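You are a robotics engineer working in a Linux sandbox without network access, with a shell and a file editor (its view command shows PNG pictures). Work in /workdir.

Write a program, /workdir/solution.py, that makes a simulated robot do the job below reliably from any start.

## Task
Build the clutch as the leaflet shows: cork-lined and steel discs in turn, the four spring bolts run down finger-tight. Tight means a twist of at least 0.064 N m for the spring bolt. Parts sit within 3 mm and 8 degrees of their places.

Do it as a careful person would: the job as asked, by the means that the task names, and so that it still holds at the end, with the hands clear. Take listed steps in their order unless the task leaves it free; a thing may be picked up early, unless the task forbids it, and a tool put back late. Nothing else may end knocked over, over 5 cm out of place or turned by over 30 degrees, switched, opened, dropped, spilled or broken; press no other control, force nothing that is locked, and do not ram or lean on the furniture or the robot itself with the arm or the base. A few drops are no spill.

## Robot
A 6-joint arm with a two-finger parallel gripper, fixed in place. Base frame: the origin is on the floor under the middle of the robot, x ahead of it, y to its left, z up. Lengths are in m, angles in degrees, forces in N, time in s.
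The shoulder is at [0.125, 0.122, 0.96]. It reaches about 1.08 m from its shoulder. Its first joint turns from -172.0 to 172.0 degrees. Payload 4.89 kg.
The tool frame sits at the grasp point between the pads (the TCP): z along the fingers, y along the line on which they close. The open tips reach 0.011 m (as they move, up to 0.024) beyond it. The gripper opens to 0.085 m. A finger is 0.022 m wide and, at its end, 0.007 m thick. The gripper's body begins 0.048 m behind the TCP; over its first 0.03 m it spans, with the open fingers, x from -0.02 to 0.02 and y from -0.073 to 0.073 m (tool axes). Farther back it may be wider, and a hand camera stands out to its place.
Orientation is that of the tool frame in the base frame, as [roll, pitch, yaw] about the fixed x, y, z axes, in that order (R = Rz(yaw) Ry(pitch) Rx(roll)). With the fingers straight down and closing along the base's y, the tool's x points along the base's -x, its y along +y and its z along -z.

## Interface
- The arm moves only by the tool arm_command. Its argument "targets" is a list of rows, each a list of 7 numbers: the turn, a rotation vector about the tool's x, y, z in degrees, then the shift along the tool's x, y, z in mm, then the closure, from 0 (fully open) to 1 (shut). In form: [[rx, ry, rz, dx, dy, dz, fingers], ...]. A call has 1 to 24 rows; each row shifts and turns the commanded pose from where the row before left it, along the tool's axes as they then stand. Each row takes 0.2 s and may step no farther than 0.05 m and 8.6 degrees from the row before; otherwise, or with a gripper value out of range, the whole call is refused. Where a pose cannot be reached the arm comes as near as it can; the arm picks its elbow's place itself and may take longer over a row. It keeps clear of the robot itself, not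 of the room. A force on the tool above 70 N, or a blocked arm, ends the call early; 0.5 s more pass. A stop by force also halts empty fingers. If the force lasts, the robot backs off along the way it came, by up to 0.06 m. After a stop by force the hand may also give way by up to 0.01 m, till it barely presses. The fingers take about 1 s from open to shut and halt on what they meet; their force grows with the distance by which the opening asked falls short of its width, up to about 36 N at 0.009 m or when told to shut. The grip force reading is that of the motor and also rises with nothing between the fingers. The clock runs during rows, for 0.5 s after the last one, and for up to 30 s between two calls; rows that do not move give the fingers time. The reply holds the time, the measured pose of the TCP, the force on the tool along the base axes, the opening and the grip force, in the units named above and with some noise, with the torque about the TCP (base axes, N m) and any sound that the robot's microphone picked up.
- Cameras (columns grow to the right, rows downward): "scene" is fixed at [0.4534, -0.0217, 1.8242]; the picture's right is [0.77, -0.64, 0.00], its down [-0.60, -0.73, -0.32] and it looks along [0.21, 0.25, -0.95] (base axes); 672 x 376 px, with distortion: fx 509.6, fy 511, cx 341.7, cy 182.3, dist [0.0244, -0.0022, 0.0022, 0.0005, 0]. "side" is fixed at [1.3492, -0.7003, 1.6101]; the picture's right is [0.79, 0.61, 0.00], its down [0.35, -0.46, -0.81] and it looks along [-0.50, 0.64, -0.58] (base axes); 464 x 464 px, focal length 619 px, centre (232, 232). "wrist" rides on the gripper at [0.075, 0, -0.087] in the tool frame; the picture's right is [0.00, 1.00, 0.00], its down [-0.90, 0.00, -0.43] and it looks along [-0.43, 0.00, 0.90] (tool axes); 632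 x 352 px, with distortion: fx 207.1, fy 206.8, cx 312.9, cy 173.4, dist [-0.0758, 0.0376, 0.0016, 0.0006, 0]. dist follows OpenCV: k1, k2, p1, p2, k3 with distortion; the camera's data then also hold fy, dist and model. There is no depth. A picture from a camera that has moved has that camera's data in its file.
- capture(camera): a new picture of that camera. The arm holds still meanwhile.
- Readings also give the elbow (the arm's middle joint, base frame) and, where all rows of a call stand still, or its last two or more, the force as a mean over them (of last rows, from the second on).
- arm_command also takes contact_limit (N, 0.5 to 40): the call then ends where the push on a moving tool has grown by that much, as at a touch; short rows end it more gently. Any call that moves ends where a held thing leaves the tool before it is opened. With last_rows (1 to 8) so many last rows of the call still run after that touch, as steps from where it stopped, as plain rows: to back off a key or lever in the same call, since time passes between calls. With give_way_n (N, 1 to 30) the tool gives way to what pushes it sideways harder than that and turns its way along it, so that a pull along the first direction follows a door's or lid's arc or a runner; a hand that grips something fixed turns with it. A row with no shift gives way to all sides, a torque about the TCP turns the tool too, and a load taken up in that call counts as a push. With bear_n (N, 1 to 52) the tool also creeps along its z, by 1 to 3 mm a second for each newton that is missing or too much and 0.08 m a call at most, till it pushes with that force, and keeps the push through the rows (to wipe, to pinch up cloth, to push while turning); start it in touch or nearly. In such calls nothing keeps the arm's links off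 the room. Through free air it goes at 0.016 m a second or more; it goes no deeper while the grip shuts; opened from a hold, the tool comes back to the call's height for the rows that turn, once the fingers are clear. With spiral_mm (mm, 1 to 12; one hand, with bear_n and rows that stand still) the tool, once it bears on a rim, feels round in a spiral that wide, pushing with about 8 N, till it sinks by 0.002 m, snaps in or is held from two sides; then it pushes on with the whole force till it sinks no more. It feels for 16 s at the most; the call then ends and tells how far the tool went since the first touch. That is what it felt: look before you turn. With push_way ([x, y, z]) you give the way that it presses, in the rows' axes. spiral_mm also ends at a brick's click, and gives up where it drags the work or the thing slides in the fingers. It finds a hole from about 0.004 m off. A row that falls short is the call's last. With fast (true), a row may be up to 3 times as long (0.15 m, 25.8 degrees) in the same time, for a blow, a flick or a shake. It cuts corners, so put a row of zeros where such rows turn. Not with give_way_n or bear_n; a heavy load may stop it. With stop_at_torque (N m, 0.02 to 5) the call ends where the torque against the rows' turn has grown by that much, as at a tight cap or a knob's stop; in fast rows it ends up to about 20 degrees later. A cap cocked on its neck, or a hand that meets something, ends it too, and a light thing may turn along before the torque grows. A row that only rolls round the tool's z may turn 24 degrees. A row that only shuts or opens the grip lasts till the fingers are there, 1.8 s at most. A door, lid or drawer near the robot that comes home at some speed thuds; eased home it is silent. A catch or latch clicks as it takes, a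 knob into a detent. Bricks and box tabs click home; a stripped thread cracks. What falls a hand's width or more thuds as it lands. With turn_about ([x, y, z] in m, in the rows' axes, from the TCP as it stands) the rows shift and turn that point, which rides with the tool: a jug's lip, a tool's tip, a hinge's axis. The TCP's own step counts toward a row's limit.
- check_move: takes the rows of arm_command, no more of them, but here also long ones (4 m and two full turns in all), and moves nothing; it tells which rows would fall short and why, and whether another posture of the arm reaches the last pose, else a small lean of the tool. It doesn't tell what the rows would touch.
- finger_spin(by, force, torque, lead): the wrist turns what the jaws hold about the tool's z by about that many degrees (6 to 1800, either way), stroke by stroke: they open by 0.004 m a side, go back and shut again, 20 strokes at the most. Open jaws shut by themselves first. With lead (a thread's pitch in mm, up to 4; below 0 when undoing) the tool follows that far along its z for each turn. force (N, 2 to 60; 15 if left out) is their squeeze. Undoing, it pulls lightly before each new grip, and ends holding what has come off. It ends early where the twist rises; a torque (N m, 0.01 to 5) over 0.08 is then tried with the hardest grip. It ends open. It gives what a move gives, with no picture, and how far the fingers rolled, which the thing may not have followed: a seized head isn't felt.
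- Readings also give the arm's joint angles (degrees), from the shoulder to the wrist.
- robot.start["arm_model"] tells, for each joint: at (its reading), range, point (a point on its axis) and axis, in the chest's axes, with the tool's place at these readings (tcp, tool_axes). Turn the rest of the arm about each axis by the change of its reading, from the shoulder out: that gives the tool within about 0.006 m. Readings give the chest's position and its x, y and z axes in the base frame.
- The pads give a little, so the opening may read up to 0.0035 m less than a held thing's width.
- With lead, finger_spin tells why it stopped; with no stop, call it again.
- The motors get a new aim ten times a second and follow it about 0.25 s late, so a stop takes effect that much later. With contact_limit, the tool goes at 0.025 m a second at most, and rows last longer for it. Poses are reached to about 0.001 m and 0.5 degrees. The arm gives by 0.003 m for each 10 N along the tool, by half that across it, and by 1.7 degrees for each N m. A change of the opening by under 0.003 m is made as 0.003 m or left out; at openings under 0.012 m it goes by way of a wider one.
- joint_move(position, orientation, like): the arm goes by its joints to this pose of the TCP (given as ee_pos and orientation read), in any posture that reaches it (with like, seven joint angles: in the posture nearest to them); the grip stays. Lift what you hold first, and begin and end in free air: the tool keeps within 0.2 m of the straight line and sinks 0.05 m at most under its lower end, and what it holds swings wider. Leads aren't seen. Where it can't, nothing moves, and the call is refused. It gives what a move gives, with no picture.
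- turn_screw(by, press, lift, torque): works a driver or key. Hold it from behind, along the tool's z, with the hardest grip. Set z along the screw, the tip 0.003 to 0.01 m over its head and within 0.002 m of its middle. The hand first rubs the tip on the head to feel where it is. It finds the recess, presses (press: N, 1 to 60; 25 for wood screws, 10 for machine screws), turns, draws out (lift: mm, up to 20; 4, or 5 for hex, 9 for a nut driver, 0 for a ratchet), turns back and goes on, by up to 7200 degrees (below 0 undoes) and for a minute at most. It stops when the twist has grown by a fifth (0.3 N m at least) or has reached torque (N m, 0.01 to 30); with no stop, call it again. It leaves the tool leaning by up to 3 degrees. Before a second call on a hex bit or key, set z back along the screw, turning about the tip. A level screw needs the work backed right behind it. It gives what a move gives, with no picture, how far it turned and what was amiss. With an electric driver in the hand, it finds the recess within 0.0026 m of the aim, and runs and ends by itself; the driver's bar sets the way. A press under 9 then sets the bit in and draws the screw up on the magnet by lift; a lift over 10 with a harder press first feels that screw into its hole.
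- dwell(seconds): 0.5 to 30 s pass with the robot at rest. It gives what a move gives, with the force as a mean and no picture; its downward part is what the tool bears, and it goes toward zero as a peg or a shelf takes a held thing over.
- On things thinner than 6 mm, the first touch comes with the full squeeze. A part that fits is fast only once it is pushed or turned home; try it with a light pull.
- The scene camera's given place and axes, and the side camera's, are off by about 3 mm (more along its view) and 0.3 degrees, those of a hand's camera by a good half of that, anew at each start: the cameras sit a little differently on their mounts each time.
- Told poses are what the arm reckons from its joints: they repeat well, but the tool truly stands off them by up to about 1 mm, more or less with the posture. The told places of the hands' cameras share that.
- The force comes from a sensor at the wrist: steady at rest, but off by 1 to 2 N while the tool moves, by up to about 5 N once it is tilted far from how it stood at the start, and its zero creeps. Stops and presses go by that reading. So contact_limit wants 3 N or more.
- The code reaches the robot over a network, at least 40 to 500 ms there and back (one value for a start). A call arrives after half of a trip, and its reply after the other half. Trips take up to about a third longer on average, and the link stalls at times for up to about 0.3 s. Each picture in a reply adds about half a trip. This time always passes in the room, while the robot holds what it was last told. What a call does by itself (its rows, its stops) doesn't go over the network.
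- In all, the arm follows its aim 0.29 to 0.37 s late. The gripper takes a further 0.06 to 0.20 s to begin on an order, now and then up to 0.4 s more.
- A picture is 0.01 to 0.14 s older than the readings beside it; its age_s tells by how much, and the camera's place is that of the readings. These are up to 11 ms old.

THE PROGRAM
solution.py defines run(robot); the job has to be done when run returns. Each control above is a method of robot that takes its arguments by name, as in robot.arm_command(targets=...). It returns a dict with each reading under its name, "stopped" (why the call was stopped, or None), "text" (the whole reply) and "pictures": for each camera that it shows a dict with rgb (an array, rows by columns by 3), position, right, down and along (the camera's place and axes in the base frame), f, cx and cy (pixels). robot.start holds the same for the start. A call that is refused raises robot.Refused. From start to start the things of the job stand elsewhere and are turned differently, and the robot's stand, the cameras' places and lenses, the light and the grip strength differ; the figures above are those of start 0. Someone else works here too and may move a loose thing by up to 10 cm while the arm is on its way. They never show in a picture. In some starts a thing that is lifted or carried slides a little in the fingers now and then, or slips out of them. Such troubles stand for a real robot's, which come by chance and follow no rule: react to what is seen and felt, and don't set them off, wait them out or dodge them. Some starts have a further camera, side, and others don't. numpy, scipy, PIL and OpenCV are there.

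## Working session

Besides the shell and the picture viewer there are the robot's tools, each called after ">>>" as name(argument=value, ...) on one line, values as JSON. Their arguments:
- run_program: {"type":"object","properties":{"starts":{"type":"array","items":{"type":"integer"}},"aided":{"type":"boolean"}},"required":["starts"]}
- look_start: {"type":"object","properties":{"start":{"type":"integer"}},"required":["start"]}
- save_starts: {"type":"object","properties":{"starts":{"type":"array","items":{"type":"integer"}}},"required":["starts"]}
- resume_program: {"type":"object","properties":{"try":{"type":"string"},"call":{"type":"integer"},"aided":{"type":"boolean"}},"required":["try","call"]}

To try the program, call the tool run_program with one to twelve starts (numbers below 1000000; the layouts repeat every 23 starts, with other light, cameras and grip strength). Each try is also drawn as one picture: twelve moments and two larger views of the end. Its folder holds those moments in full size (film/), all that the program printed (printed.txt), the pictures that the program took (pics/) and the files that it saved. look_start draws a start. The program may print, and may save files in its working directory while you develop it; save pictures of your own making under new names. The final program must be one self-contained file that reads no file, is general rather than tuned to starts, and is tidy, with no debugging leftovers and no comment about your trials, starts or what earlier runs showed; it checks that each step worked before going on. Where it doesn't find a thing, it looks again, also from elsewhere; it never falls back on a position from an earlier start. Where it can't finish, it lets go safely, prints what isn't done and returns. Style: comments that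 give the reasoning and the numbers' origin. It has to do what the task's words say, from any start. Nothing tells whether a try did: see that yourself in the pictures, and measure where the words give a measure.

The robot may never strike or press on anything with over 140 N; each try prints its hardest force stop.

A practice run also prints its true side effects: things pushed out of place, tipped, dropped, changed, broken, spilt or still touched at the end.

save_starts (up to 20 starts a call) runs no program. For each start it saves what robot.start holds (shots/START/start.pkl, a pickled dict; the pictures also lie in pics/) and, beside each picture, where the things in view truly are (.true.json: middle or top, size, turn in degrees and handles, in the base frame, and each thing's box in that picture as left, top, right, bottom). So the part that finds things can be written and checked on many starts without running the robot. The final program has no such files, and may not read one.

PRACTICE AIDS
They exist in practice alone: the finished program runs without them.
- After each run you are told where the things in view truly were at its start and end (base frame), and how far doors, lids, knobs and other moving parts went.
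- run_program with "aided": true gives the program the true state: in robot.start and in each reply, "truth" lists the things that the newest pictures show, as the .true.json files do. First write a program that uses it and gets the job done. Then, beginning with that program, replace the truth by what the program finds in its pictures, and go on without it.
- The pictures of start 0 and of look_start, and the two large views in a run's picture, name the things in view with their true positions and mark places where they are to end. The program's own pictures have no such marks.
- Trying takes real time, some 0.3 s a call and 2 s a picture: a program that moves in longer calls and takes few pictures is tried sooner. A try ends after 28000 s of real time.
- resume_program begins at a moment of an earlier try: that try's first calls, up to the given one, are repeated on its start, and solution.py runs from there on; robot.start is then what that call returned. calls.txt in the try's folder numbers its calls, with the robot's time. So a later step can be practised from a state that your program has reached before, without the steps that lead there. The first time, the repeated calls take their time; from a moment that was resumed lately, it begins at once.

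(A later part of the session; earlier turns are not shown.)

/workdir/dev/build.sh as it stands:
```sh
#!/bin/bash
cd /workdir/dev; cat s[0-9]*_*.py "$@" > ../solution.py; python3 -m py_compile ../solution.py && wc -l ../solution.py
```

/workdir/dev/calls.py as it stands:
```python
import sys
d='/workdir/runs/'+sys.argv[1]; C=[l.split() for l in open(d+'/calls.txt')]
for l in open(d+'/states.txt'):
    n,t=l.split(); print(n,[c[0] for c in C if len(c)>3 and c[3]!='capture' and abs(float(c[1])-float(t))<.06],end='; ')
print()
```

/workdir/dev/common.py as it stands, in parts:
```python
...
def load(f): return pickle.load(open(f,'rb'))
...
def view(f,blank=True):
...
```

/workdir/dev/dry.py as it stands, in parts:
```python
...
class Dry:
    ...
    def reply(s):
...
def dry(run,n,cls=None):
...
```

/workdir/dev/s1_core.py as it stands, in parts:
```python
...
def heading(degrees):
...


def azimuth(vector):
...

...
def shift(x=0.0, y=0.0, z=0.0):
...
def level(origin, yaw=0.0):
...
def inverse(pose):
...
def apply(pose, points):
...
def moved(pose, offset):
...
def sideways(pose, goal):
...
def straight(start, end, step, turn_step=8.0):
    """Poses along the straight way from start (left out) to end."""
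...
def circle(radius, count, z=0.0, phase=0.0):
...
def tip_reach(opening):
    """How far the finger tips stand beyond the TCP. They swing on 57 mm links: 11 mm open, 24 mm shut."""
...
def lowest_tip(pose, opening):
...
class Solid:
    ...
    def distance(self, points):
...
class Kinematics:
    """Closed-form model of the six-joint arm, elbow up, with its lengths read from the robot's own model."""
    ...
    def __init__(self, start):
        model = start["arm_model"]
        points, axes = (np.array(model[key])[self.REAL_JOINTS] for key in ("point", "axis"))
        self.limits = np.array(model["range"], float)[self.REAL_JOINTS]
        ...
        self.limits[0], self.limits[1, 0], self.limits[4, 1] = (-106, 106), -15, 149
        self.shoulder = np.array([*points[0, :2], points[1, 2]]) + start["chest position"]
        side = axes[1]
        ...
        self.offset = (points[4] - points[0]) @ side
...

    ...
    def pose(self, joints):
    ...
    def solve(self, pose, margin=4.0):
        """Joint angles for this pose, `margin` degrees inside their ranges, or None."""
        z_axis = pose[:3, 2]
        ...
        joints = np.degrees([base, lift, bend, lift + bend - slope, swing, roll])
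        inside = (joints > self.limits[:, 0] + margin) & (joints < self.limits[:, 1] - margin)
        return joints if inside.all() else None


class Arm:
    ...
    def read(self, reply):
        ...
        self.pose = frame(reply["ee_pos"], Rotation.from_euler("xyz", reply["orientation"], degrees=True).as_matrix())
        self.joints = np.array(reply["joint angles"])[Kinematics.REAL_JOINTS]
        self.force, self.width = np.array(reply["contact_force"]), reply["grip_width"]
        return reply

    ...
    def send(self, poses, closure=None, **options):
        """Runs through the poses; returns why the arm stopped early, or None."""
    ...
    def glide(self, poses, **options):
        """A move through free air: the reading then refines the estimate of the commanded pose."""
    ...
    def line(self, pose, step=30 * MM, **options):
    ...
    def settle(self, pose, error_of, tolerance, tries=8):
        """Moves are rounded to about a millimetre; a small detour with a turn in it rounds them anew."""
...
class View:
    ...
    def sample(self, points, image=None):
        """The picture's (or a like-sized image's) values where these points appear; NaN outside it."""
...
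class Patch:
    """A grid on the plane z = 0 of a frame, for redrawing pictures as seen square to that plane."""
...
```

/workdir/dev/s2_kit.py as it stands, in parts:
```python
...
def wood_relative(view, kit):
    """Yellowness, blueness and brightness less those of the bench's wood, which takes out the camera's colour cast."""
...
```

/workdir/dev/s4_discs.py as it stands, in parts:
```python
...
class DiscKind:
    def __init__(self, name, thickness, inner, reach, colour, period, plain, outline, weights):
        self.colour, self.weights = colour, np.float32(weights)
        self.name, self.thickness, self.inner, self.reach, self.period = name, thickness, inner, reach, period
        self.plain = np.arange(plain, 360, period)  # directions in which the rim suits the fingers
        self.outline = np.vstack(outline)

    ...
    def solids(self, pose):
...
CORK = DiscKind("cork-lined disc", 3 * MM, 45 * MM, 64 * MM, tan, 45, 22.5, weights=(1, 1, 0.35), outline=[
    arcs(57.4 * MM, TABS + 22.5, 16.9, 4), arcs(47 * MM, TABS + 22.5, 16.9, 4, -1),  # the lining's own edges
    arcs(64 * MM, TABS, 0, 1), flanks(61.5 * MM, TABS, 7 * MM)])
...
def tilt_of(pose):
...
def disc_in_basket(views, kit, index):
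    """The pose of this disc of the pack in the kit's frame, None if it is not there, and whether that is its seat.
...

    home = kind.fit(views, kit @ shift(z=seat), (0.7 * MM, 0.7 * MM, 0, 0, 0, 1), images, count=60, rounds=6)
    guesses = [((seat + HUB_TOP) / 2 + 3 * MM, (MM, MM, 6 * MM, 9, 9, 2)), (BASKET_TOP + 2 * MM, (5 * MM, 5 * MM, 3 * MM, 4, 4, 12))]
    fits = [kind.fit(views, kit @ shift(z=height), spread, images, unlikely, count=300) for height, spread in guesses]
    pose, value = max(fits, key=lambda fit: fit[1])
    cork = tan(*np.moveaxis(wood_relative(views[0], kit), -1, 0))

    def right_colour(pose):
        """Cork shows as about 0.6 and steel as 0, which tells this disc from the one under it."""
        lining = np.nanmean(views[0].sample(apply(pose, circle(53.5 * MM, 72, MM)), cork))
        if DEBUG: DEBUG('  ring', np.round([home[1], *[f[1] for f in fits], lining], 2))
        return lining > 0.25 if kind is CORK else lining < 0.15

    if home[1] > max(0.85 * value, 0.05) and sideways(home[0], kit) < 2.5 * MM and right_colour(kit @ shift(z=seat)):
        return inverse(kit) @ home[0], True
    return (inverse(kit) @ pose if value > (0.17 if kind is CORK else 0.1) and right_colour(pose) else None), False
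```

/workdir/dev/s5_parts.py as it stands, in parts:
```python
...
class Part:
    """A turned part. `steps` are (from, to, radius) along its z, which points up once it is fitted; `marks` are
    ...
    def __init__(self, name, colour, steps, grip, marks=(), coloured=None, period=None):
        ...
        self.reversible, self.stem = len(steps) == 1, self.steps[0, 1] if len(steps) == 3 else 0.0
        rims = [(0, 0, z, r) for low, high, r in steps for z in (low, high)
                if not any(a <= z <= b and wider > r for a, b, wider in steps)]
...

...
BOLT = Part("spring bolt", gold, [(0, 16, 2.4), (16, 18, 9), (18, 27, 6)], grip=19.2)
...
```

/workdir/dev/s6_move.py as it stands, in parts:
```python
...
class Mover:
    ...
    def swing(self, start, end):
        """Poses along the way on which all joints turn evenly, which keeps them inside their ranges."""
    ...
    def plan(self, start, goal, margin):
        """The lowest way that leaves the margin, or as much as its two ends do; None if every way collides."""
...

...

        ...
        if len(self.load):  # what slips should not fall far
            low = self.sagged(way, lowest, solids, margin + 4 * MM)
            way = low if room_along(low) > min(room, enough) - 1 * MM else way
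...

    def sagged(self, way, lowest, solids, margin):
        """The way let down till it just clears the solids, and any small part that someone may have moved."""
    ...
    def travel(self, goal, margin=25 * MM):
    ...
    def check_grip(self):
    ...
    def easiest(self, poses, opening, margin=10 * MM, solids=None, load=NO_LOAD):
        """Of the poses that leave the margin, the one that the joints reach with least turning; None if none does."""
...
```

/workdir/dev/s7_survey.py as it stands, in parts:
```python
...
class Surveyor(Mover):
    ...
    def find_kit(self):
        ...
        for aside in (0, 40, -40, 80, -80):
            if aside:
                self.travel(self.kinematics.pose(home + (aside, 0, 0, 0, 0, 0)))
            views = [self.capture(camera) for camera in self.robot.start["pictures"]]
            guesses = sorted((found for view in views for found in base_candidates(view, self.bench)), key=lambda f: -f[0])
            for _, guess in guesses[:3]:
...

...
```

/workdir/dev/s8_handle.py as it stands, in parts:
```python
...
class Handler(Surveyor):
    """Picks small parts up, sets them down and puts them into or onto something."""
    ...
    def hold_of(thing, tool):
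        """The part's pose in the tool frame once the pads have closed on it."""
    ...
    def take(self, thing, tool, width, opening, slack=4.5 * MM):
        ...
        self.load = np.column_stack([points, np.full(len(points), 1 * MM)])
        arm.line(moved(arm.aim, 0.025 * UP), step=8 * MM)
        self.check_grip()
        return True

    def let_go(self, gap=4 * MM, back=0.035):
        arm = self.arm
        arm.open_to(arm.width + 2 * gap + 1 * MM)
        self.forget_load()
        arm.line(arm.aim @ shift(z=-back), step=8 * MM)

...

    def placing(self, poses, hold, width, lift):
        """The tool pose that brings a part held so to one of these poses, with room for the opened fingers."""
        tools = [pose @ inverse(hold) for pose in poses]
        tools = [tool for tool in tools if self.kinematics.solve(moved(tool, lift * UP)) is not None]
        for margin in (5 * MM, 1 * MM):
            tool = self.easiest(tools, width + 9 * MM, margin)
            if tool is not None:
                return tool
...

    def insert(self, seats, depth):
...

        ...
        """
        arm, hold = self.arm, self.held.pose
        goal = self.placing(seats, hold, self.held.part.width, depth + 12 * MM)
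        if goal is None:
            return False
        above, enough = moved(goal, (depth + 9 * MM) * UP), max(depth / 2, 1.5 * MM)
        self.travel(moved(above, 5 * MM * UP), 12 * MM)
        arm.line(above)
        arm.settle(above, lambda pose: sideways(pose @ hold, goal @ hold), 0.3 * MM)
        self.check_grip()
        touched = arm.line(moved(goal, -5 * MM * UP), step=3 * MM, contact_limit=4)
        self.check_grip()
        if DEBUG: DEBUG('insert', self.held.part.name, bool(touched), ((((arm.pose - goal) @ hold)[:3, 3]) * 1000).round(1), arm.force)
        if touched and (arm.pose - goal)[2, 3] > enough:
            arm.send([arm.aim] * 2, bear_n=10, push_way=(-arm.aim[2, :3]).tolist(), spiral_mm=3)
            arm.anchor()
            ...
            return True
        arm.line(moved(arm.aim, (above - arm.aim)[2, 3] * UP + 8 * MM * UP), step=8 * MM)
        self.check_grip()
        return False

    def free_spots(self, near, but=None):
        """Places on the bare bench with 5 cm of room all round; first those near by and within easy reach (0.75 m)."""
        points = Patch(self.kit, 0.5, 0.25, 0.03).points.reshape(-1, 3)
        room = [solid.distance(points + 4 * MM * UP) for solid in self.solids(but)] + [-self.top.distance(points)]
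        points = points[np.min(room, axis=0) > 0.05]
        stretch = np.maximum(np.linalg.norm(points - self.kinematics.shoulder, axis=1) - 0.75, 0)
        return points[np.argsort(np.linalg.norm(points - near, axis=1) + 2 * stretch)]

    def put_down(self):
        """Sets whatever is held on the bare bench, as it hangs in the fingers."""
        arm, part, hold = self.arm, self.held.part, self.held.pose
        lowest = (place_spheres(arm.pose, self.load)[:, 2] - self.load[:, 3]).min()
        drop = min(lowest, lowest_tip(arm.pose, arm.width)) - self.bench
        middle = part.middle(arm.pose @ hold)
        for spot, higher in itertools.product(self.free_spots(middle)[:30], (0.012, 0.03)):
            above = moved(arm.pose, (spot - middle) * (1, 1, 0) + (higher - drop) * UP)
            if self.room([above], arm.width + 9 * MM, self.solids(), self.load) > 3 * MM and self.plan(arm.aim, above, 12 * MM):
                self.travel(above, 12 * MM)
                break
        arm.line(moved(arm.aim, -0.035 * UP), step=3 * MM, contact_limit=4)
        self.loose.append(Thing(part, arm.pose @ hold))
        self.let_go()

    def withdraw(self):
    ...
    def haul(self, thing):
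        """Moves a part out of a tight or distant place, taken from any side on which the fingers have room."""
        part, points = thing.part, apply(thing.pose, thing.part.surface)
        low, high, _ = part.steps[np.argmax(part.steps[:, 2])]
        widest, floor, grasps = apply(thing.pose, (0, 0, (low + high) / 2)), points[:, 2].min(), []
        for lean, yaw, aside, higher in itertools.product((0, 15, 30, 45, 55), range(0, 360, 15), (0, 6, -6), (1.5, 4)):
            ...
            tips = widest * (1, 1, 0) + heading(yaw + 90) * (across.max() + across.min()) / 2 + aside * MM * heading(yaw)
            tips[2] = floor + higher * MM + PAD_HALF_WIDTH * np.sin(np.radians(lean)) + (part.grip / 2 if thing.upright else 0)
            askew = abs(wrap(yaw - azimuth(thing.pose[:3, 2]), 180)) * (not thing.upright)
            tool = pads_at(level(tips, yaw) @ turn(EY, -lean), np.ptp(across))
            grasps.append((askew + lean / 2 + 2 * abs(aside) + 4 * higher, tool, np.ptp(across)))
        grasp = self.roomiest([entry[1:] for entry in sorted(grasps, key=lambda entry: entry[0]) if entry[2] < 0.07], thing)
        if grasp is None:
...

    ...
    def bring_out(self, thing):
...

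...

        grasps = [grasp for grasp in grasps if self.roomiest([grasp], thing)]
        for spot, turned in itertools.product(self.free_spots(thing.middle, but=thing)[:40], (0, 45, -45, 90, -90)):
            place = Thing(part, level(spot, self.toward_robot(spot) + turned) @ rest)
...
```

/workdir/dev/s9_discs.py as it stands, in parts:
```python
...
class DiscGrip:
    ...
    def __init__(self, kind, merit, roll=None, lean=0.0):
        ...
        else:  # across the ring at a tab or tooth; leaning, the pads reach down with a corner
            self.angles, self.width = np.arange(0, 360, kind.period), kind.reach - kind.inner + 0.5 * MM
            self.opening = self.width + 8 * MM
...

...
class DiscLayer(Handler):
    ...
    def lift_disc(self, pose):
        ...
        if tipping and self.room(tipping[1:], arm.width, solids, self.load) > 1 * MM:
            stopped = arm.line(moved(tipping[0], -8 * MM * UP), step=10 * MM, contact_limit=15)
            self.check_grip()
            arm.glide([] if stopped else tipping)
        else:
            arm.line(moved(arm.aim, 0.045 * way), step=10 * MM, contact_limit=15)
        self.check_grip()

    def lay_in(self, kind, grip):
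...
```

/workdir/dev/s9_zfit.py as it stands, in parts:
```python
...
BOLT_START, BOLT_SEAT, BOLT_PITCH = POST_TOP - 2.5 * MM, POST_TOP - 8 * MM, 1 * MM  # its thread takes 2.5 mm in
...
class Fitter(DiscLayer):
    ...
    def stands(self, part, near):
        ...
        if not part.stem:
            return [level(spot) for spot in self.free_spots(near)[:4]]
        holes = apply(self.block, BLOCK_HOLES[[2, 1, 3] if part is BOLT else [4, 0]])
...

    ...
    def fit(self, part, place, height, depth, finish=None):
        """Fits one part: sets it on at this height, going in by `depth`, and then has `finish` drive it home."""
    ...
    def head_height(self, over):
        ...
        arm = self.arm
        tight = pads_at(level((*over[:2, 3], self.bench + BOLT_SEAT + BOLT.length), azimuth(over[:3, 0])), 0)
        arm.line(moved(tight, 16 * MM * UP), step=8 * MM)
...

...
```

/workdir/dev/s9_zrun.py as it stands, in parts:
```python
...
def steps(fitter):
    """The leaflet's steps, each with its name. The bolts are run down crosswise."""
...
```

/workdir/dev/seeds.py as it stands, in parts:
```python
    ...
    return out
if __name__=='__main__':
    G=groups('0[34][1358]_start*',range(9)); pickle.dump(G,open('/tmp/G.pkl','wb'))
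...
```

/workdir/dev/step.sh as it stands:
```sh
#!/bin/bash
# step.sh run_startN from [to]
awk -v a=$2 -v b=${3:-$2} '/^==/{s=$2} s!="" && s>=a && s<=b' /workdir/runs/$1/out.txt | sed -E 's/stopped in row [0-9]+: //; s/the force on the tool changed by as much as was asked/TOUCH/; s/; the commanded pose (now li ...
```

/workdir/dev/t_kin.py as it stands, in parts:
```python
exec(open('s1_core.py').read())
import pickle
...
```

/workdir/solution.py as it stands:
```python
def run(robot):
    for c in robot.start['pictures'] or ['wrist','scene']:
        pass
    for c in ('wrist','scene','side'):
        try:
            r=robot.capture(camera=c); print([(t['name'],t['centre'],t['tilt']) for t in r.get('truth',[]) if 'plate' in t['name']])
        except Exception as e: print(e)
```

```bash
cd /workdir/dev; python3 - <<'E'
import re
def sub(f,a,b,n=1):
    s=open(f).read(); assert s.count(a)>=1,(f,a); open(f,'w').write(s.replace(a,b,n))
# 1, 2: the posture in which the arm stands is always allowed
sub('s1_core.py','''        self.shoulder = np.array([*points''','''        self.present = np.zeros(6)  # the arm's own joint angles, which are allowed whatever the limits say
        self.shoulder = np.array([*points''')
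sub('s1_core.py','''        inside = (joints > self.limits[:, 0] + margin) & (joints < self.limits[:, 1] - margin)
        return joints if inside.all() else None''','''        low, high = np.minimum(self.limits[:, 0] + margin, self.present - 1), np.maximum(self.limits[:, 1] - margin, self.present + 1)
        return joints if ((low < joints) & (joints < high)).all() else None''')
sub('s1_core.py','''        self.joints = np.array(reply["joint angles"])[Kinematics.REAL_JOINTS]
''','''        self.joints = self.kinematics.present = np.array(reply["joint angles"])[Kinematics.REAL_JOINTS]
''')
sub('s1_core.py','''        self.present = np.zeros(6)  #''','''        self.present = self.limits.mean(axis=1)  #''')
sub('s7_survey.py','''            if aside:
                self.travel(self.kinematics.pose(home + (aside, 0, 0, 0, 0, 0)))
''','''            if aside:
                with contextlib.suppress(Balked):
                    self.travel(self.kinematics.pose(home + (aside, 0, 0, 0, 0, 0)))
''')
E
ls -la /tmp/G.pkl; grep -n "spin" ../runs/041_start39/out.txt | tail -3; tail -12 ../runs/041_start39/out.txt | cut -c1-160; tail -3 ../runs/041_start39/calls.log | sed -E 's/elbow.*joints allow/ allow/; s/chest position.*chest axes[^;]*;//' | cut -c1-520; cat t_seat.py | head -30
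```

```text
-rw-r--r-- 1 agent agent 46745 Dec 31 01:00 /tmp/G.pkl
200: spin 910.0 1.1 0.0189 None
201: spin 571.0 -1.3 0.0189 the twist at the wrist rose to the torque asked for
202: spin 0.0 0.2 0.0192 the twist at the wrist rose to the torque asked for
    self.approach_head(moved(tool, proud * UP))
    ~~~~~~~~~~~~~~~~~~^^^^^^^^^^^^^^^^^^^^^^^^^
  File "solution.py", line 2014, in approach_head
    arm.glide(self.swing(arm.aim, above))
    ~~~~~~~~~^^^^^^^^^^^^^^^^^^^^^^^^^^^^
  File "solution.py", line 302, in glide
    stopped = self.send(poses, **options)
  File "solution.py", line 288, in send
    for pose in poses:
                ^^^^^
TypeError: 'NoneType' object is not iterable

1635.7 s16 arm_command {'contact_limit': 4} rows 14 | time: 1635.7; ee_pos: [0.6724, 0.2528, 0.8857]; orientation: [177.4, 0.2, 6.9]; contact_force: [1.2, -1.1, 0.2]; wrist_torque: [0.16, 0.17, -0.01]; grip_width: 0.0; grip_force: 24.3; joint angles: [11.7, 30.4, 0.0, 90.0, 119.9, 92.6, -175.2];  allow a turn about the tool's z of: [350.0, 0.0]; chest position: [0.0, 0.0, 0.96]; chest axes: [[1.0, 0.0, 0.0], [0.0, 1.0, 0.0], [0.0, 0.0, 1.0]]
1636.6 s16 arm_command {} rows 4 | time: 1636.6; ee_pos: [0.672, 0.2536, 0.886]; orientation: [177.4, 0.2, 6.9]; contact_force: [1.3, -1.1, 0.2]; wrist_torque: [0.17, 0.18, -0.02]; grip_width: 0.0; grip_force: 24.4; joint angles: [11.8, 30.3, 0.0, 90.1, 119.9, 92.6, -175.1];  allow a turn about the tool's z of: [350.0, 0.0]; chest position: [0.0, 0.0, 0.96]; chest axes: [[1.0, 0.0, 0.0], [0.0, 1.0, 0.0], [0.0, 0.0, 1.0]]
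1638.0 s16 arm_command {} rows 1 | time: 1638.0; ee_pos: [0.672, 0.2536, 0.886]; orientation: [177.4, 0.2, 6.9]; contact_force: [1.1, -1.1, 0.2]; mean force: [1.19, -0.98, 0.18]; wrist_torque: [0.16, 0.16, -0.02]; grip_width: 0.0198; grip_force: 0.1; joint angles: [11.8, 30.3, 0.0, 90.1, 119.9, 92.6, -175.1];  allow a turn about the tool's z of: [350.0, 0.0]; chest position: [0.0, 0.0, 0.96]; chest axes: [[1.0, 0.0, 0.0], [0.0, 1.0, 0.0], [0.0, 0.0, 1.0]]
from common import *
import re
out={}
for f in sorted(glob.glob('/workdir/runs/01[23]*/c*_res*_0.pkl'))+[f for f in sorted(glob.glob('/workdir/runs/023*/c*_d?.pkl')) if 'see_basket' in load(f)['who']]:
    V=view(f); kit=V.kit; i=int(re.search(r'(res|_d)(\d)',f[-14:]).group(2))
    if np.linalg.norm((V.position-kit[:3,3])[:2])>.02: continue
    R=wood_relative(V,kit); ring=V.sample(apply(kit,circle(.0535,72,seat_height(i)+.001)),R)
    out.setdefault(i,[]).append((np.nanmean(tan(*ring.T)),np.nanmedian(ring[:,1]),np.nanmean(grey(*ring.T))))
for i in sorted(out): print(i,' '.join('%.2f/%.2f'%v[:2] for v in out[i]))
```

```bash
cd /workdir/dev; ./step.sh 041_start39 16 16 120 | head -14; grep " s16 " ../runs/041_start39/calls.log | tail -14 | sed -E 's/time: [0-9.]+; //; s/wrist_torque[^;]*; //; s/grip_force[^;]*; //; s/elbow.*joints allow a turn about the tool.s z of/ allow/; s/chest position.*chest axes[^;]*//; s/contact_force/F/; s/orientation//; s/joint angles//' | cut -c1-330
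```

```text
== 16 spring bolt 1 139 1322 107
inspect spring bolt [0.48 0.41 0.5 ] [190.5 -71.8 10. ] -0.32
take spring bolt there 0.52 None width 18.0 0.0189 err [-0.4 -0.8 -0.1 3.3 5.2 -0.6]
inspect spring bolt [0.48 0.51 0.49] [179.2 -57.2 7.4] 0.38
hole [0.96 0.82]
take spring bolt there 0.52 None width 12.0 0.0122 err [-0.3 -0.2 -0.4 0.8 -0. 2.3]
insert spring bolt True [ 0.5 -0.4 -0.3] [0.2 0.1 1.4]
take spring bolt there 0.53 None width 12.0 0.0122 err [ 0.2 0.1 0.2 -1.7 -0. 3.5]
insert spring bolt True [-0.3 0.4 0.2] [-0.7 0.2 -2.4]
 spin 730.0 7.4 0.0189 None
 spin 910.0 1.1 0.0189 None
 spin 571.0 -1.3 0.0189 TIGHT
 spin 0.0 0.2 0.0192 TIGHT
 head 9.9
1539.9 s16 arm_command {} rows 1 | ee_pos: [0.6745, 0.2363, 0.8698]; : [-179.8, 0.5, 34.8]; F: [1.0, -1.0, -0.1]; mean force: [0.98, -1.03, -0.08]; grip_width: 0.0189; : [9.3, 30.8, 0.0, 92.0, 122.3, 90.0, 154.5];  allow: [20.0, -330.0]; 
1541.1 s16 arm_command {} rows 2 | ee_pos: [0.6755, 0.237, 0.8697]; : [179.7, 0.0, 44.8]; F: [1.1, -0.8, 0.4]; grip_width: 0.0189; : [9.4, 30.7, 0.0, 92.4, 123.3, 90.3, 144.6];  allow: [30.0, -320.0]; 
1542.1 s16 arm_command {'contact_limit': 5} rows 1 | ee_pos: [0.6755, 0.237, 0.8698]; : [179.7, 0.0, 44.8]; F: [0.9, -0.7, 0.2]; grip_width: 0.0189; : [9.4, 30.7, 0.0, 92.4, 123.3, 90.3, 144.6];  allow: [30.0, -320.0]; 
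1597.8 s16 finger_spin {'by': 1800, 'torque': 0.11, 'lead': 1.0} rows 0 | ee_pos: [0.6749, 0.2371, 0.8674]; : [-179.8, 0.2, 167.2]; F: [1.4, -0.8, 0.0]; mean force: [1.34, -0.74, 0.03]; grip_width: 0.0189; : [9.4, 30.8, 0.0, 92.6, 123.5, 90.2, 22.2]; elbow: [0.273, 0.043, 1.3252]; ; fingers rolled: 571.0; strokes: 6; stopped: th
1598.8 s16 arm_command {} rows 1 | ee_pos: [0.6749, 0.2371, 0.8674]; : [-179.8, 0.2, 167.2]; F: [1.4, -0.7, 0.1]; mean force: [1.34, -0.74, 0.0]; grip_width: 0.0189; : [9.4, 30.8, 0.0, 92.6, 123.5, 90.2, 22.2];  allow: [150.0, -190.0]; 
1603.2 s16 arm_command {} rows 18 | ee_pos: [0.6752, 0.2372, 0.8676]; : [179.9, 0.2, 45.1]; F: [1.3, -1.1, 0.1]; grip_width: 0.0189; : [9.4, 30.9, 0.0, 92.3, 123.1, 90.2, 144.3];  allow: [30.0, -320.0]; 
1604.2 s16 arm_command {'contact_limit': 5} rows 1 | ee_pos: [0.675, 0.2371, 0.8687]; : [179.9, 0.2, 45.2]; F: [1.3, -0.9, -0.1]; grip_width: 0.0189; : [9.4, 30.8, 0.0, 92.3, 123.0, 90.2, 144.2];  allow: [30.0, -320.0]; 
1624.7 s16 finger_spin {'by': 1800, 'torque': 0.11, 'lead': 1.0} rows 0 | ee_pos: [0.6752, 0.237, 0.8689]; : [179.6, -0.2, -134.6]; F: [1.4, -1.2, 0.1]; mean force: [1.3, -1.04, 0.13]; grip_width: 0.0192; : [9.3, 30.9, 0.0, 92.1, 122.5, 89.8, -36.2]; elbow: [0.274, 0.0419, 1.3251]; ; fingers rolled: 0.0; strokes: 2; stopped: the
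1626.1 s16 arm_command {} rows 3 | ee_pos: [0.6752, 0.2371, 0.8849]; : [179.6, -0.2, -134.6]; F: [0.6, -0.9, -0.2]; grip_width: 0.0192; : [9.3, 29.7, 0.0, 91.2, 120.5, 89.8, -36.2];  allow: [210.0, -140.0]; 
1630.7 s16 arm_command {} rows 23 | ee_pos: [0.675, 0.2393, 0.89]; : [179.3, 0.0, 4.9]; F: [1.4, -1.2, 0.1]; grip_width: 0.0192; : [9.8, 29.5, 0.0, 90.9, 120.2, 90.7, -175.1];  allow: [350.0, 0.0]; 
1632.0 s16 arm_command {} rows 1 | ee_pos: [0.675, 0.2394, 0.89]; : [179.3, 0.0, 4.9]; F: [1.5, -1.3, 0.2]; mean force: [1.37, -1.16, 0.09]; grip_width: 0.0; : [9.8, 29.5, 0.0, 90.9, 120.2, 90.7, -175.1];  allow: [350.0, 0.0]; 
1635.7 s16 arm_command {'contact_limit': 4} rows 14 | ee_pos: [0.6724, 0.2528, 0.8857]; : [177.4, 0.2, 6.9]; F: [1.2, -1.1, 0.2]; grip_width: 0.0; : [11.7, 30.4, 0.0, 90.0, 119.9, 92.6, -175.2];  allow: [350.0, 0.0]; 
1636.6 s16 arm_command {} rows 4 | ee_pos: [0.672, 0.2536, 0.886]; : [177.4, 0.2, 6.9]; F: [1.3, -1.1, 0.2]; grip_width: 0.0; : [11.8, 30.3, 0.0, 90.1, 119.9, 92.6, -175.1];  allow: [350.0, 0.0]; 
1638.0 s16 arm_command {} rows 1 | ee_pos: [0.672, 0.2536, 0.886]; : [177.4, 0.2, 6.9]; F: [1.1, -1.1, 0.2]; mean force: [1.19, -0.98, 0.18]; grip_width: 0.0198; : [11.8, 30.3, 0.0, 90.1, 119.9, 92.6, -175.1];  allow: [350.0, 0.0]; 
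```

```bash
cd /workdir/dev; cat > ed.py <<'E'
def sub(f,a,b,n=1):
    s=open('/workdir/dev/'+f).read(); assert s.count(a)>=1,(f,a); open('/workdir/dev/'+f,'w').write(s.replace(a,b,n))
E
python3 - <<'E'
from ed import sub
# head_height keeps the wrist's roll
sub('s9_zfit.py',"self.bench + BOLT_SEAT + BOLT.length), azimuth(over[:3, 0])), 0)","self.bench + BOLT_SEAT + BOLT.length), azimuth(arm.aim[:3, 0])), 0)")
sub('s9_zfit.py','''        arm = self.arm
        above = moved(tool, (arm.aim - tool)[2, 3] * UP)
        arm.glide(self.swing(arm.aim, above))
''','''        """Rolls the wrist back by the way that its range allows, and lowers the open fingers round the head."""
        arm = self.arm
        arm.glide(self.swing(arm.aim, moved(tool, (arm.aim - tool)[2, 3] * UP)) or [])
''')
# guarded tipping
sub('s9_discs.py','''            stopped = arm.line(moved(tipping[0], -8 * MM * UP), step=10 * MM, contact_limit=15)
            self.check_grip()
            arm.glide([] if stopped else tipping)
        else:
            arm.line(moved(arm.aim, 0.045 * way), step=10 * MM, contact_limit=15)
        self.check_grip()
''','''            stopped = arm.glide(straight(arm.aim, tipping[0], 10 * MM) + tipping[1:], contact_limit=12)
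            self.check_grip()
            if not stopped:
                return
        arm.line(moved(arm.aim, 0.045 * way), step=10 * MM, contact_limit=15)
        self.check_grip()
''')
# wide parts get a wider berth
sub('s5_parts.py','''        rims = [(0, 0, z, r) for low''','''        self.berth = 10 * MM + self.radius / 3  # room to leave when carrying it, should it slide and tip a little
        rims = [(0, 0, z, r) for low''')
sub('s8_handle.py','''        arm.line(moved(arm.aim, 0.025 * UP), step=8 * MM)
        self.check_grip()
        return True
''','''        arm.line(moved(arm.aim, (thing.part.berth + 12 * MM) * UP), step=8 * MM)
        self.check_grip()
        return True
''')
sub('s8_handle.py','''        arm, hold = self.arm, self.held.pose
        goal = self.placing(seats, hold, self.held.part.width, depth + 12 * MM)
        if goal is None:
            return False
        above, enough = moved(goal, (depth + 9 * MM) * UP), max(depth / 2, 1.5 * MM)
        self.travel(moved(above, 5 * MM * UP), 12 * MM)
        arm.line(above)
        arm.settle(above, lambda pose: sideways(pose @ hold, goal @ hold), 0.3 * MM)
        self.check_grip()
        touched = arm.line(moved(goal, -5 * MM * UP), step=3 * MM, contact_limit=4)
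        self.check_grip()
''','''        arm, part, hold = self.arm, self.held.part, self.held.pose
        goal = self.placing(seats, hold, part.width, depth + part.berth + 2 * MM)
        if goal is None:
            return False
        above, enough = moved(goal, (depth + 9 * MM) * UP), max(depth / 2, 1.5 * MM)
        self.travel(moved(goal, (depth + part.berth + 2 * MM) * UP), part.berth)
        touched = arm.line(above, step=5 * MM, contact_limit=4)
        if not touched:
            arm.settle(above, lambda pose: sideways(pose @ hold, goal @ hold), 0.3 * MM)
            self.check_grip()
            touched = arm.line(moved(goal, -5 * MM * UP), step=3 * MM, contact_limit=4)
        self.check_grip()
''')
sub('s8_handle.py','''        if touched and (arm.pose - goal)[2, 3] > enough:
            arm.send(''','''        if touched and (arm.pose - goal)[2, 3] > depth + 8 * MM:  # it has turned in the fingers and may hang any way
            pads = np.array([0, 0, tip_reach(part.width) - 5 * MM])
            self.load = np.r_[pads, np.linalg.norm(self.load[:, :3] - pads, axis=1).max()][None]
        elif touched and (arm.pose - goal)[2, 3] > enough:
            arm.send(''')
sub('s8_handle.py','''        arm.line(moved(arm.aim, (above - arm.aim)[2, 3] * UP + 8 * MM * UP), step=8 * MM)
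''','''        arm.line(moved(arm.aim, (max((above - arm.aim)[2, 3], 0) + part.berth) * UP), step=8 * MM)
''')
sub('s8_handle.py','''    def free_spots(self, near, but=None):
        """Places on the bare bench with 5 cm of room all round; first those near by and within easy reach (0.75 m)."""
        points = Patch(self.kit, 0.5, 0.25, 0.03).points.reshape(-1, 3)
        room = [solid.distance(points + 4 * MM * UP) for solid in self.solids(but)] + [-self.top.distance(points)]
        points = points[np.min(room, axis=0) > 0.05]
        stretch = np.maximum(np.linalg.norm(points - self.kinematics.shoulder, axis=1) - 0.75, 0)
        return points[np.argsort(np.linalg.norm(points - near, axis=1) + 2 * stretch)]
''','''    def free_spots(self, part, near, but=None):
        """Places on the bare bench with 5 cm of room all round; first those roomy, near by and within easy reach (0.75 m)."""
        points = Patch(self.kit, 0.5, 0.25, 0.03).points.reshape(-1, 3)
        room = np.min([solid.distance(points + 4 * MM * UP) for solid in self.solids(but)] + [-self.top.distance(points)], axis=0)
        points, tight = points[room > 0.05], np.maximum(part.radius + 0.035 - room[room > 0.05], 0)
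        stretch = np.maximum(np.linalg.norm(points - self.kinematics.shoulder, axis=1) - 0.75, 0)
        return points[np.argsort(np.linalg.norm(points - near, axis=1) + 2 * stretch + 20 * tight)]
''')
sub('s8_handle.py','''        for spot, higher in itertools.product(self.free_spots(middle)[:30], (0.012, 0.03)):
            above = moved(arm.pose, (spot - middle) * (1, 1, 0) + (higher - drop) * UP)
            if self.room([above], arm.width + 9 * MM, self.solids(), self.load) > 3 * MM and self.plan(arm.aim, above, 12 * MM):
                self.travel(above, 12 * MM)
                break
        arm.line(moved(arm.aim, -0.035 * UP), step=3 * MM, contact_limit=4)
''','''        for spot, higher in itertools.product(self.free_spots(part, middle)[:30], (part.berth, 0.035)):
            above = moved(arm.pose, (spot - middle) * (1, 1, 0) + (higher - drop) * UP)
            if self.room([above], arm.width + 9 * MM, self.solids(), self.load) > 3 * MM and self.plan(arm.aim, above, part.berth):
                self.travel(above, part.berth)
                break
        arm.line(moved(arm.aim, (self.bench - 3 * MM - lowest_tip(arm.aim, arm.width)) * UP), step=3 * MM, contact_limit=4)
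''')
sub('s8_handle.py',"self.free_spots(thing.middle, but=thing)","self.free_spots(part, thing.middle, but=thing)")
sub('s9_zfit.py',"self.free_spots(near)","self.free_spots(part, near)")
sub('s4_discs.py','''        self.name, self.thickness, self.inner, self.reach, self.period = name, thickness, inner, reach, period
''','''        self.name, self.thickness, self.inner, self.radius, self.period = name, thickness, inner, reach, period
        self.berth = 12 * MM
''')
# haul: by the widest step that fits between the fingers
sub('s8_handle.py','''        part, points = thing.part, apply(thing.pose, thing.part.surface)
        low, high, _ = part.steps[np.argmax(part.steps[:, 2])]
''','''        part, most = thing.part, FULL_OPENING / 2 - 8 * MM
        points = apply(thing.pose, part.surface[np.linalg.norm(part.surface[:, :2], axis=1) < most])
        low, high, _ = max((step for step in part.steps if step[2] < most), key=lambda step: step[2])
''')
sub('s8_handle.py','''            tips[2] = floor + higher * MM + PAD_HALF_WIDTH * np.sin(np.radians(lean)) + (part.grip / 2 if thing.upright else 0)
''','''            corner = PAD_HALF_WIDTH * np.sin(np.radians(lean))  # leaning pads reach lowest with a corner
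            tips[2] = floor + higher * MM + corner
            tips += (corner * heading(yaw) + (apply(thing.pose, part.grip * UP)[2] - floor) / 2 * UP) * thing.upright
''')
sub('s8_handle.py',"key=lambda entry: entry[0]) if entry[2] < 0.07], thing)","key=lambda entry: entry[0])], thing)")
E
sed -i 's/kind\.reach/kind.radius/g; s/self\.reach/self.radius/g' s4_discs.py s9_discs.py; sed -i 's/def __init__(self, name, thickness, inner, reach, colour/def __init__(self, name, thickness, inner, radius, colour/; s/= name, thickness, inner, reach, period/= name, thickness, inner, radius, period/' s4_discs.py; grep -n "\.reach\|12 \* MM)" s[0-9]*.py | head -20
```

```text
s7_survey.py:145:            patch = Patch(self.kit @ shift(z=min(part.length / 2, 12 * MM)), 0.55, 0.28, 2 * MM)
s8_handle.py:124:        arm.line(moved(arm.aim, (thing.part.berth + 12 * MM) * UP), step=8 * MM)
s8_handle.py:270:            self.travel(moved(goal, 0.02 * UP), 12 * MM)
s9_discs.py:154:        self.travel(goal, 12 * MM)
s9_zfit.py:58:                return self.placing(seats, self.hold_of(thing, tool), part.width, part.stem + 12 * MM) is not None
s9_zfit.py:92:            return self.placing(seats, self.hold_of(thing, tool), part.width, depth + 12 * MM) is not None
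```

```bash
cd /workdir/dev; python3 - <<'E'
from ed import sub
sub('s8_handle.py','''    def placing(self, poses, hold, width, lift):
        """The tool pose that brings a part held so to one of these poses, with room for the opened fingers."""
        tools = [pose @ inverse(hold) for pose in poses]
        tools = [tool for tool in tools if self.kinematics.solve(moved(tool, lift * UP)) is not None]
        for margin in (5 * MM, 1 * MM):
            tool = self.easiest(tools, width + 9 * MM, margin)
''','''    def placing(self, part, hold, poses, depth):
        """The tool pose that lowers a part held so by `depth` to one of these poses, with room for the opened fingers."""
        tools = [pose @ inverse(hold) for pose in poses]
        tools = [tool for tool in tools if self.kinematics.solve(moved(tool, (depth + part.berth) * UP)) is not None]
        for margin in (5 * MM, 1 * MM):
            tool = self.easiest(tools, part.width + 9 * MM, margin)
''')
sub('s8_handle.py',"self.placing(seats, hold, part.width, depth + part.berth + 2 * MM)","self.placing(part, hold, seats, depth)")
sub('s8_handle.py',"self.travel(moved(goal, (depth + part.berth + 2 * MM) * UP), part.berth)","self.travel(moved(goal, (depth + part.berth) * UP), part.berth)")
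sub('s5_parts.py',"self.berth = 10 * MM + self.radius / 3","self.berth = 11 * MM + self.radius / 3")
sub('s9_zfit.py',"self.placing(seats, self.hold_of(thing, tool), part.width, part.stem + 12 * MM)","self.placing(part, self.hold_of(thing, tool), seats, part.stem)")
sub('s9_zfit.py',"self.placing(seats, self.hold_of(thing, tool), part.width, depth + 12 * MM)","self.placing(part, self.hold_of(thing, tool), seats, depth)")
sub('s8_handle.py',"self.travel(moved(goal, 0.02 * UP), 12 * MM)","self.travel(moved(goal, 0.02 * UP), part.berth)")
sub('s9_discs.py',"self.travel(goal, 12 * MM)","self.travel(goal, kind.berth)")
sub('s6_move.py',"low = self.sagged(way, lowest, solids, margin + 4 * MM)","low = self.sagged(way, lowest, solids, margin + 8 * MM)  # the arm cuts corners by about that much")
sub('s4_discs.py','''    home = kind.fit(views, kit @ shift(z=seat), (0.7 * MM, 0.7 * MM, 0, 0, 0, 1), images, count=60, rounds=6)
    guesses = [((seat + HUB_TOP) / 2 + 3 * MM, (MM, MM, 6 * MM, 9, 9, 2)), (BASKET_TOP + 2 * MM, (5 * MM, 5 * MM, 3 * MM, 4, 4, 12))]
    fits = [kind.fit(views, kit @ shift(z=height), spread, images, unlikely, count=300) for height, spread in guesses]
    pose, value = max(fits, key=lambda fit: fit[1])
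    cork = tan(*np.moveaxis(wood_relative(views[0], kit), -1, 0))

    def right_colour(pose):
        """Cork shows as about 0.6 and steel as 0, which tells this disc from the one under it."""
        lining = np.nanmean(views[0].sample(apply(pose, circle(53.5 * MM, 72, MM)), cork))
        if DEBUG: DEBUG('  ring', np.round([home[1], *[f[1] for f in fits], lining], 2))
        return lining > 0.25 if kind is CORK else lining < 0.15

    if home[1] > max(0.85 * value, 0.05) and sideways(home[0], kit) < 2.5 * MM and right_colour(kit @ shift(z=seat)):
        return inverse(kit) @ home[0], True
    return (inverse(kit) @ pose if value > (0.17 if kind is CORK else 0.1) and right_colour(pose) else None), False''',
'''    def unlike_wedge(poses):
        """The same for a steel disc that hangs on the hub by its teeth, which holds it centred at 9 to 14 degrees."""
        local = inverse(kit) @ poses
        tilt = np.degrees(np.arccos(np.minimum(np.abs(local[:, 2, 2]), 1)))
        misfits = [np.linalg.norm(local[:, :2, 3], axis=1) / MM - 2.5, np.abs(tilt - 11.5) - 2.5, np.abs(local[:, 2, 3] - wedged) / MM - 2.5]
        return 0.04 * np.maximum(np.max(misfits, axis=0), 0)

    def lining(pose):
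        """Cork shows as about 0.6 and steel as 0, which tells this disc from the one under it."""
        return np.nanmean(views[0].sample(apply(pose, circle(53.5 * MM, 72, MM)), cork))

    cork, wedged = tan(*np.moveaxis(wood_relative(views[0], kit), -1, 0)), max(HUB_TOP - 7.5 * MM, seat + 11.5 * MM)
    home, at_home = kind.fit(views, kit @ shift(z=seat), (0.7 * MM, 0.7 * MM, 0, 0, 0, 1), images, count=60, rounds=6)
    guesses = [((seat + HUB_TOP) / 2 + 3 * MM, (MM, MM, 6 * MM, 9, 9, 2)), (BASKET_TOP + 2 * MM, (5 * MM, 5 * MM, 3 * MM, 4, 4, 12))]
    fits = [kind.fit(views, kit @ shift(z=height), spread, images, unlikely, count=300) for height, spread in guesses]
    pose, value = max(fits, key=lambda fit: fit[1])
    if kind is CORK:
        seated = at_home > max(0.85 * value, 0.05) and lining(home) > 0.25
        there = value > 0.17 and lining(pose) > 0.25
    else:  # its edges are faint, so a free fit may find better ones by chance; but wherever it lies, it hides the cork
        _, at_wedge = kind.fit(views, kit @ shift(z=wedged), (MM, MM, 2 * MM, 9, 9, 2), images, unlike_wedge, count=300)
        there = lining(home) < 0.3
        seated = there and at_home > max(at_wedge - 0.05, 0.5 * value, 0.05)
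        if DEBUG: DEBUG('  wedge', round(float(at_wedge), 2))
    if DEBUG: DEBUG('  ring', np.round([at_home, *[f[1] for f in fits], lining(home), lining(pose)], 2))
    if seated and sideways(home, kit) < 2.5 * MM:
        return inverse(kit) @ home, True
    return (inverse(kit) @ pose if there else None), False''')
E
cat > t_seat.py <<'E'
from common import *
import common, multiprocessing as mp
GG=load('/tmp/G.pkl')
def one(g):
    log=[]; common.DEBUG=lambda *a: log.append(a[1])
    Vs=[view(f) for f in g['views']]; res=[]
    for k in range(1,len(Vs)+1):
        log.clear(); pose,seated=disc_in_basket(Vs[:k],Vs[0].kit,g['n']); res.append((seated,None if pose is None else (pose[:3,3]*1000).round().astype(int).tolist()+[round(tilt_of(pose))],list(log)))
        if seated: break
    return res
if __name__=='__main__':
    sel=[g for g in GG if g['n']%2==int(sys.argv[1]) and g['lab']]
    R=mp.Pool(os.cpu_count()).map(one,sel)
    import collections
    print(collections.Counter((g['lab'],r[-1][0],r[-1][1] is None,len(r)) for g,r in zip(sel,R)))
    for g,r in zip(sel,R):
        s,p,l=r[-1]; T=g['T']
        bad=(s!=(g['lab']=='seated')) or ((p is None)!=(g['lab']=='absent')) or (p and np.linalg.norm(np.subtract(p[:3],T[0]))>4)
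        if bad: print(g['run'],g['n'],g['lab'],len(g['views']),T[0].round(),T[1],[(a,b,c[0],c[-1].tolist()) for a,b,c in r])
E
nproc; time python3 t_seat.py 1 | cut -c1-260
```

```text
2
Counter({('seated', True, False, 1): 63, ('absent', False, True, 2): 20, ('up', False, False, 2): 17})
real	1m4.737s
user	1m38.295s
sys	0m19.072s
```

```bash
cd /workdir/dev; ./build.sh x_base.py x_all.py; python3 calls.py ../runs/041_start44 | tail -3; python3 calls.py ../runs/041_start43 | tail -12; cat > t_x.py <<'E'
from dry import *
R,m=dry('041_start44',11)
th=[t for t in m.loose if t.part is PLATE][0]
def take(thing,tool,w,o,slack=0):
    print('take',(inverse(thing.pose)@tool)[:3,2].round(2),(apply(inverse(thing.pose)@tool,[(x*.011,0,tip_reach(w)) for x in(-1,1)])*1000).round(1),w,o,m.kinematics.solve(tool).round()); 
    R.grip=w; Part.evidence=lambda *a:[1]; Part.images=lambda *a:None
    return Handler.take(m,thing,tool,w,o)
m.take=take
m.haul(th); print([(apply(inverse(m.kit),t.middle)*1000).round() for t in m.loose if t.part is PLATE])
E
python3 t_x.py
```

```text
2155 ../solution.py
0 ['47']; 1 ['82']; 2 ['115']; 3 ['143']; 4 ['163']; 5 ['181']; 6 ['202']; 7 ['220']; 8 ['239']; 9 ['257']; 10 ['284']; 11 ['322']; 
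0 ['45']; 1 ['75']; 2 ['145']; 3 ['179']; 4 ['200']; 5 ['222']; 6 ['243']; 7 ['263']; 8 ['284']; 9 ['306']; 10 ['331']; 11 ['370']; 12 ['478']; 13 ['501']; 14 ['525']; 15 ['549']; 16 ['572']; 17 ['648']; 18 ['738']; 19 ['822']; 
take [ 0.14 -0.48 -0.87] [[ -1.1   3.9   9. ]
 [  4.1 -14.4  20. ]] 0.03099580648174949 0.03899580648174949 [  11.   84.   15.  128.   96. -170.]
[array([240., 120.,  -2.])]
```

```bash
cd /workdir/dev; cat >> t_x.py <<'E'
R,m=dry('041_start44',11)
th=[t for t in m.loose if t.part is PLATE][0]; m.loose.remove(th)
S=m.free_spots(PLATE,th.middle)[:8]
for s in S: print((apply(inverse(m.kit),s)*1000).round(),np.linalg.norm(s-m.kinematics.shoulder).round(2),round(min(x.distance(s+.004*UP) for x in m.solids()),3))
print([(t.part.name,(apply(inverse(m.kit),t.middle)*1000).round()[:2].tolist()) for t in m.loose],apply(inverse(m.kit),m.kinematics.shoulder))
E
python3 t_x.py | tail -9
```

```text
[240. 120.   0.] 0.94 0.095
[240. 150.   0.] 0.96 0.093
[270. 180.   0.] 1.0 0.113
[240.  90.   0.] 0.91 0.087
[270. 210.   0.] 1.03 0.112
[300. 180.   0.] 1.02 0.101
[270. 150.   0.] 0.98 0.089
[300. 210.   0.] 1.04 0.131
[('spring', [137.0, -87.0]), ('spring', [-59.0, -135.0]), ('spring', [426.0, 114.0]), ('spring', [412.0, -20.0]), ('spring bolt', [187.0, -29.0]), ('spring bolt', [158.0, 30.0]), ('spring bolt', [144.0, -26.0]), ('spring bolt', [234.0, -71.0])] [-0.2004 -0.6813  0.2103]
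```

```bash
cd /workdir/dev; python3 - <<'E'
from ed import sub
sub('s8_handle.py','''        points, tight = points[room > 0.05], np.maximum(part.radius + 0.035 - room[room > 0.05], 0)
        stretch = np.maximum(np.linalg.norm(points - self.kinematics.shoulder, axis=1) - 0.75, 0)
        return points[np.argsort(np.linalg.norm(points - near, axis=1) + 2 * stretch + 20 * tight)]
''','''        points, tight = points[room > 0.05], np.maximum(part.radius + 0.02 - room[room > 0.05], 0)
        stretch = np.maximum(np.linalg.norm(points - self.kinematics.shoulder, axis=1) - 0.75, 0)
        return points[np.argsort(np.linalg.norm(points - near, axis=1) + stretch + 15 * stretch ** 2 + 30 * tight)]
''')
sub('s8_handle.py','''        for spot, higher in itertools.product(self.free_spots(part, middle)[:30], (part.berth, 0.035)):
            above = moved(arm.pose, (spot - middle) * (1, 1, 0) + (higher - drop) * UP)
''','''        for spot, turned, higher in itertools.product(self.free_spots(part, middle)[:20], (0, 40, -40), (part.berth, 0.035)):
            above = level(spot, turned) @ moved(arm.pose, (higher - drop - self.bench) * UP - middle * (1, 1, 0))
''')
E
python3 t_x.py | tail -12; ./build.sh x_base.py x_all.py
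```

```text
take [ 0.14 -0.48 -0.87] [[ -1.1   3.9   9. ]
 [  4.1 -14.4  20. ]] 0.03099580648174949 0.03899580648174949 [  11.   84.   15.  128.   96. -170.]
[array([-180.,  120.,   -2.])]
[-180.  120.    0.] 0.83 0.081
[-210.  120.    0.] 0.83 0.086
[240.  90.   0.] 0.91 0.087
[-240.  120.    0.] 0.83 0.089
[240.  60.   0.] 0.89 0.073
[-270.  120.    0.] 0.83 0.089
[-300.  120.    0.] 0.83 0.089
[-150.  120.    0.] 0.83 0.072
[('spring', [137.0, -87.0]), ('spring', [-59.0, -135.0]), ('spring', [426.0, 114.0]), ('spring', [412.0, -20.0]), ('spring bolt', [187.0, -29.0]), ('spring bolt', [158.0, 30.0]), ('spring bolt', [144.0, -26.0]), ('spring bolt', [234.0, -71.0])] [-0.2004 -0.6813  0.2103]
2155 ../solution.py
```

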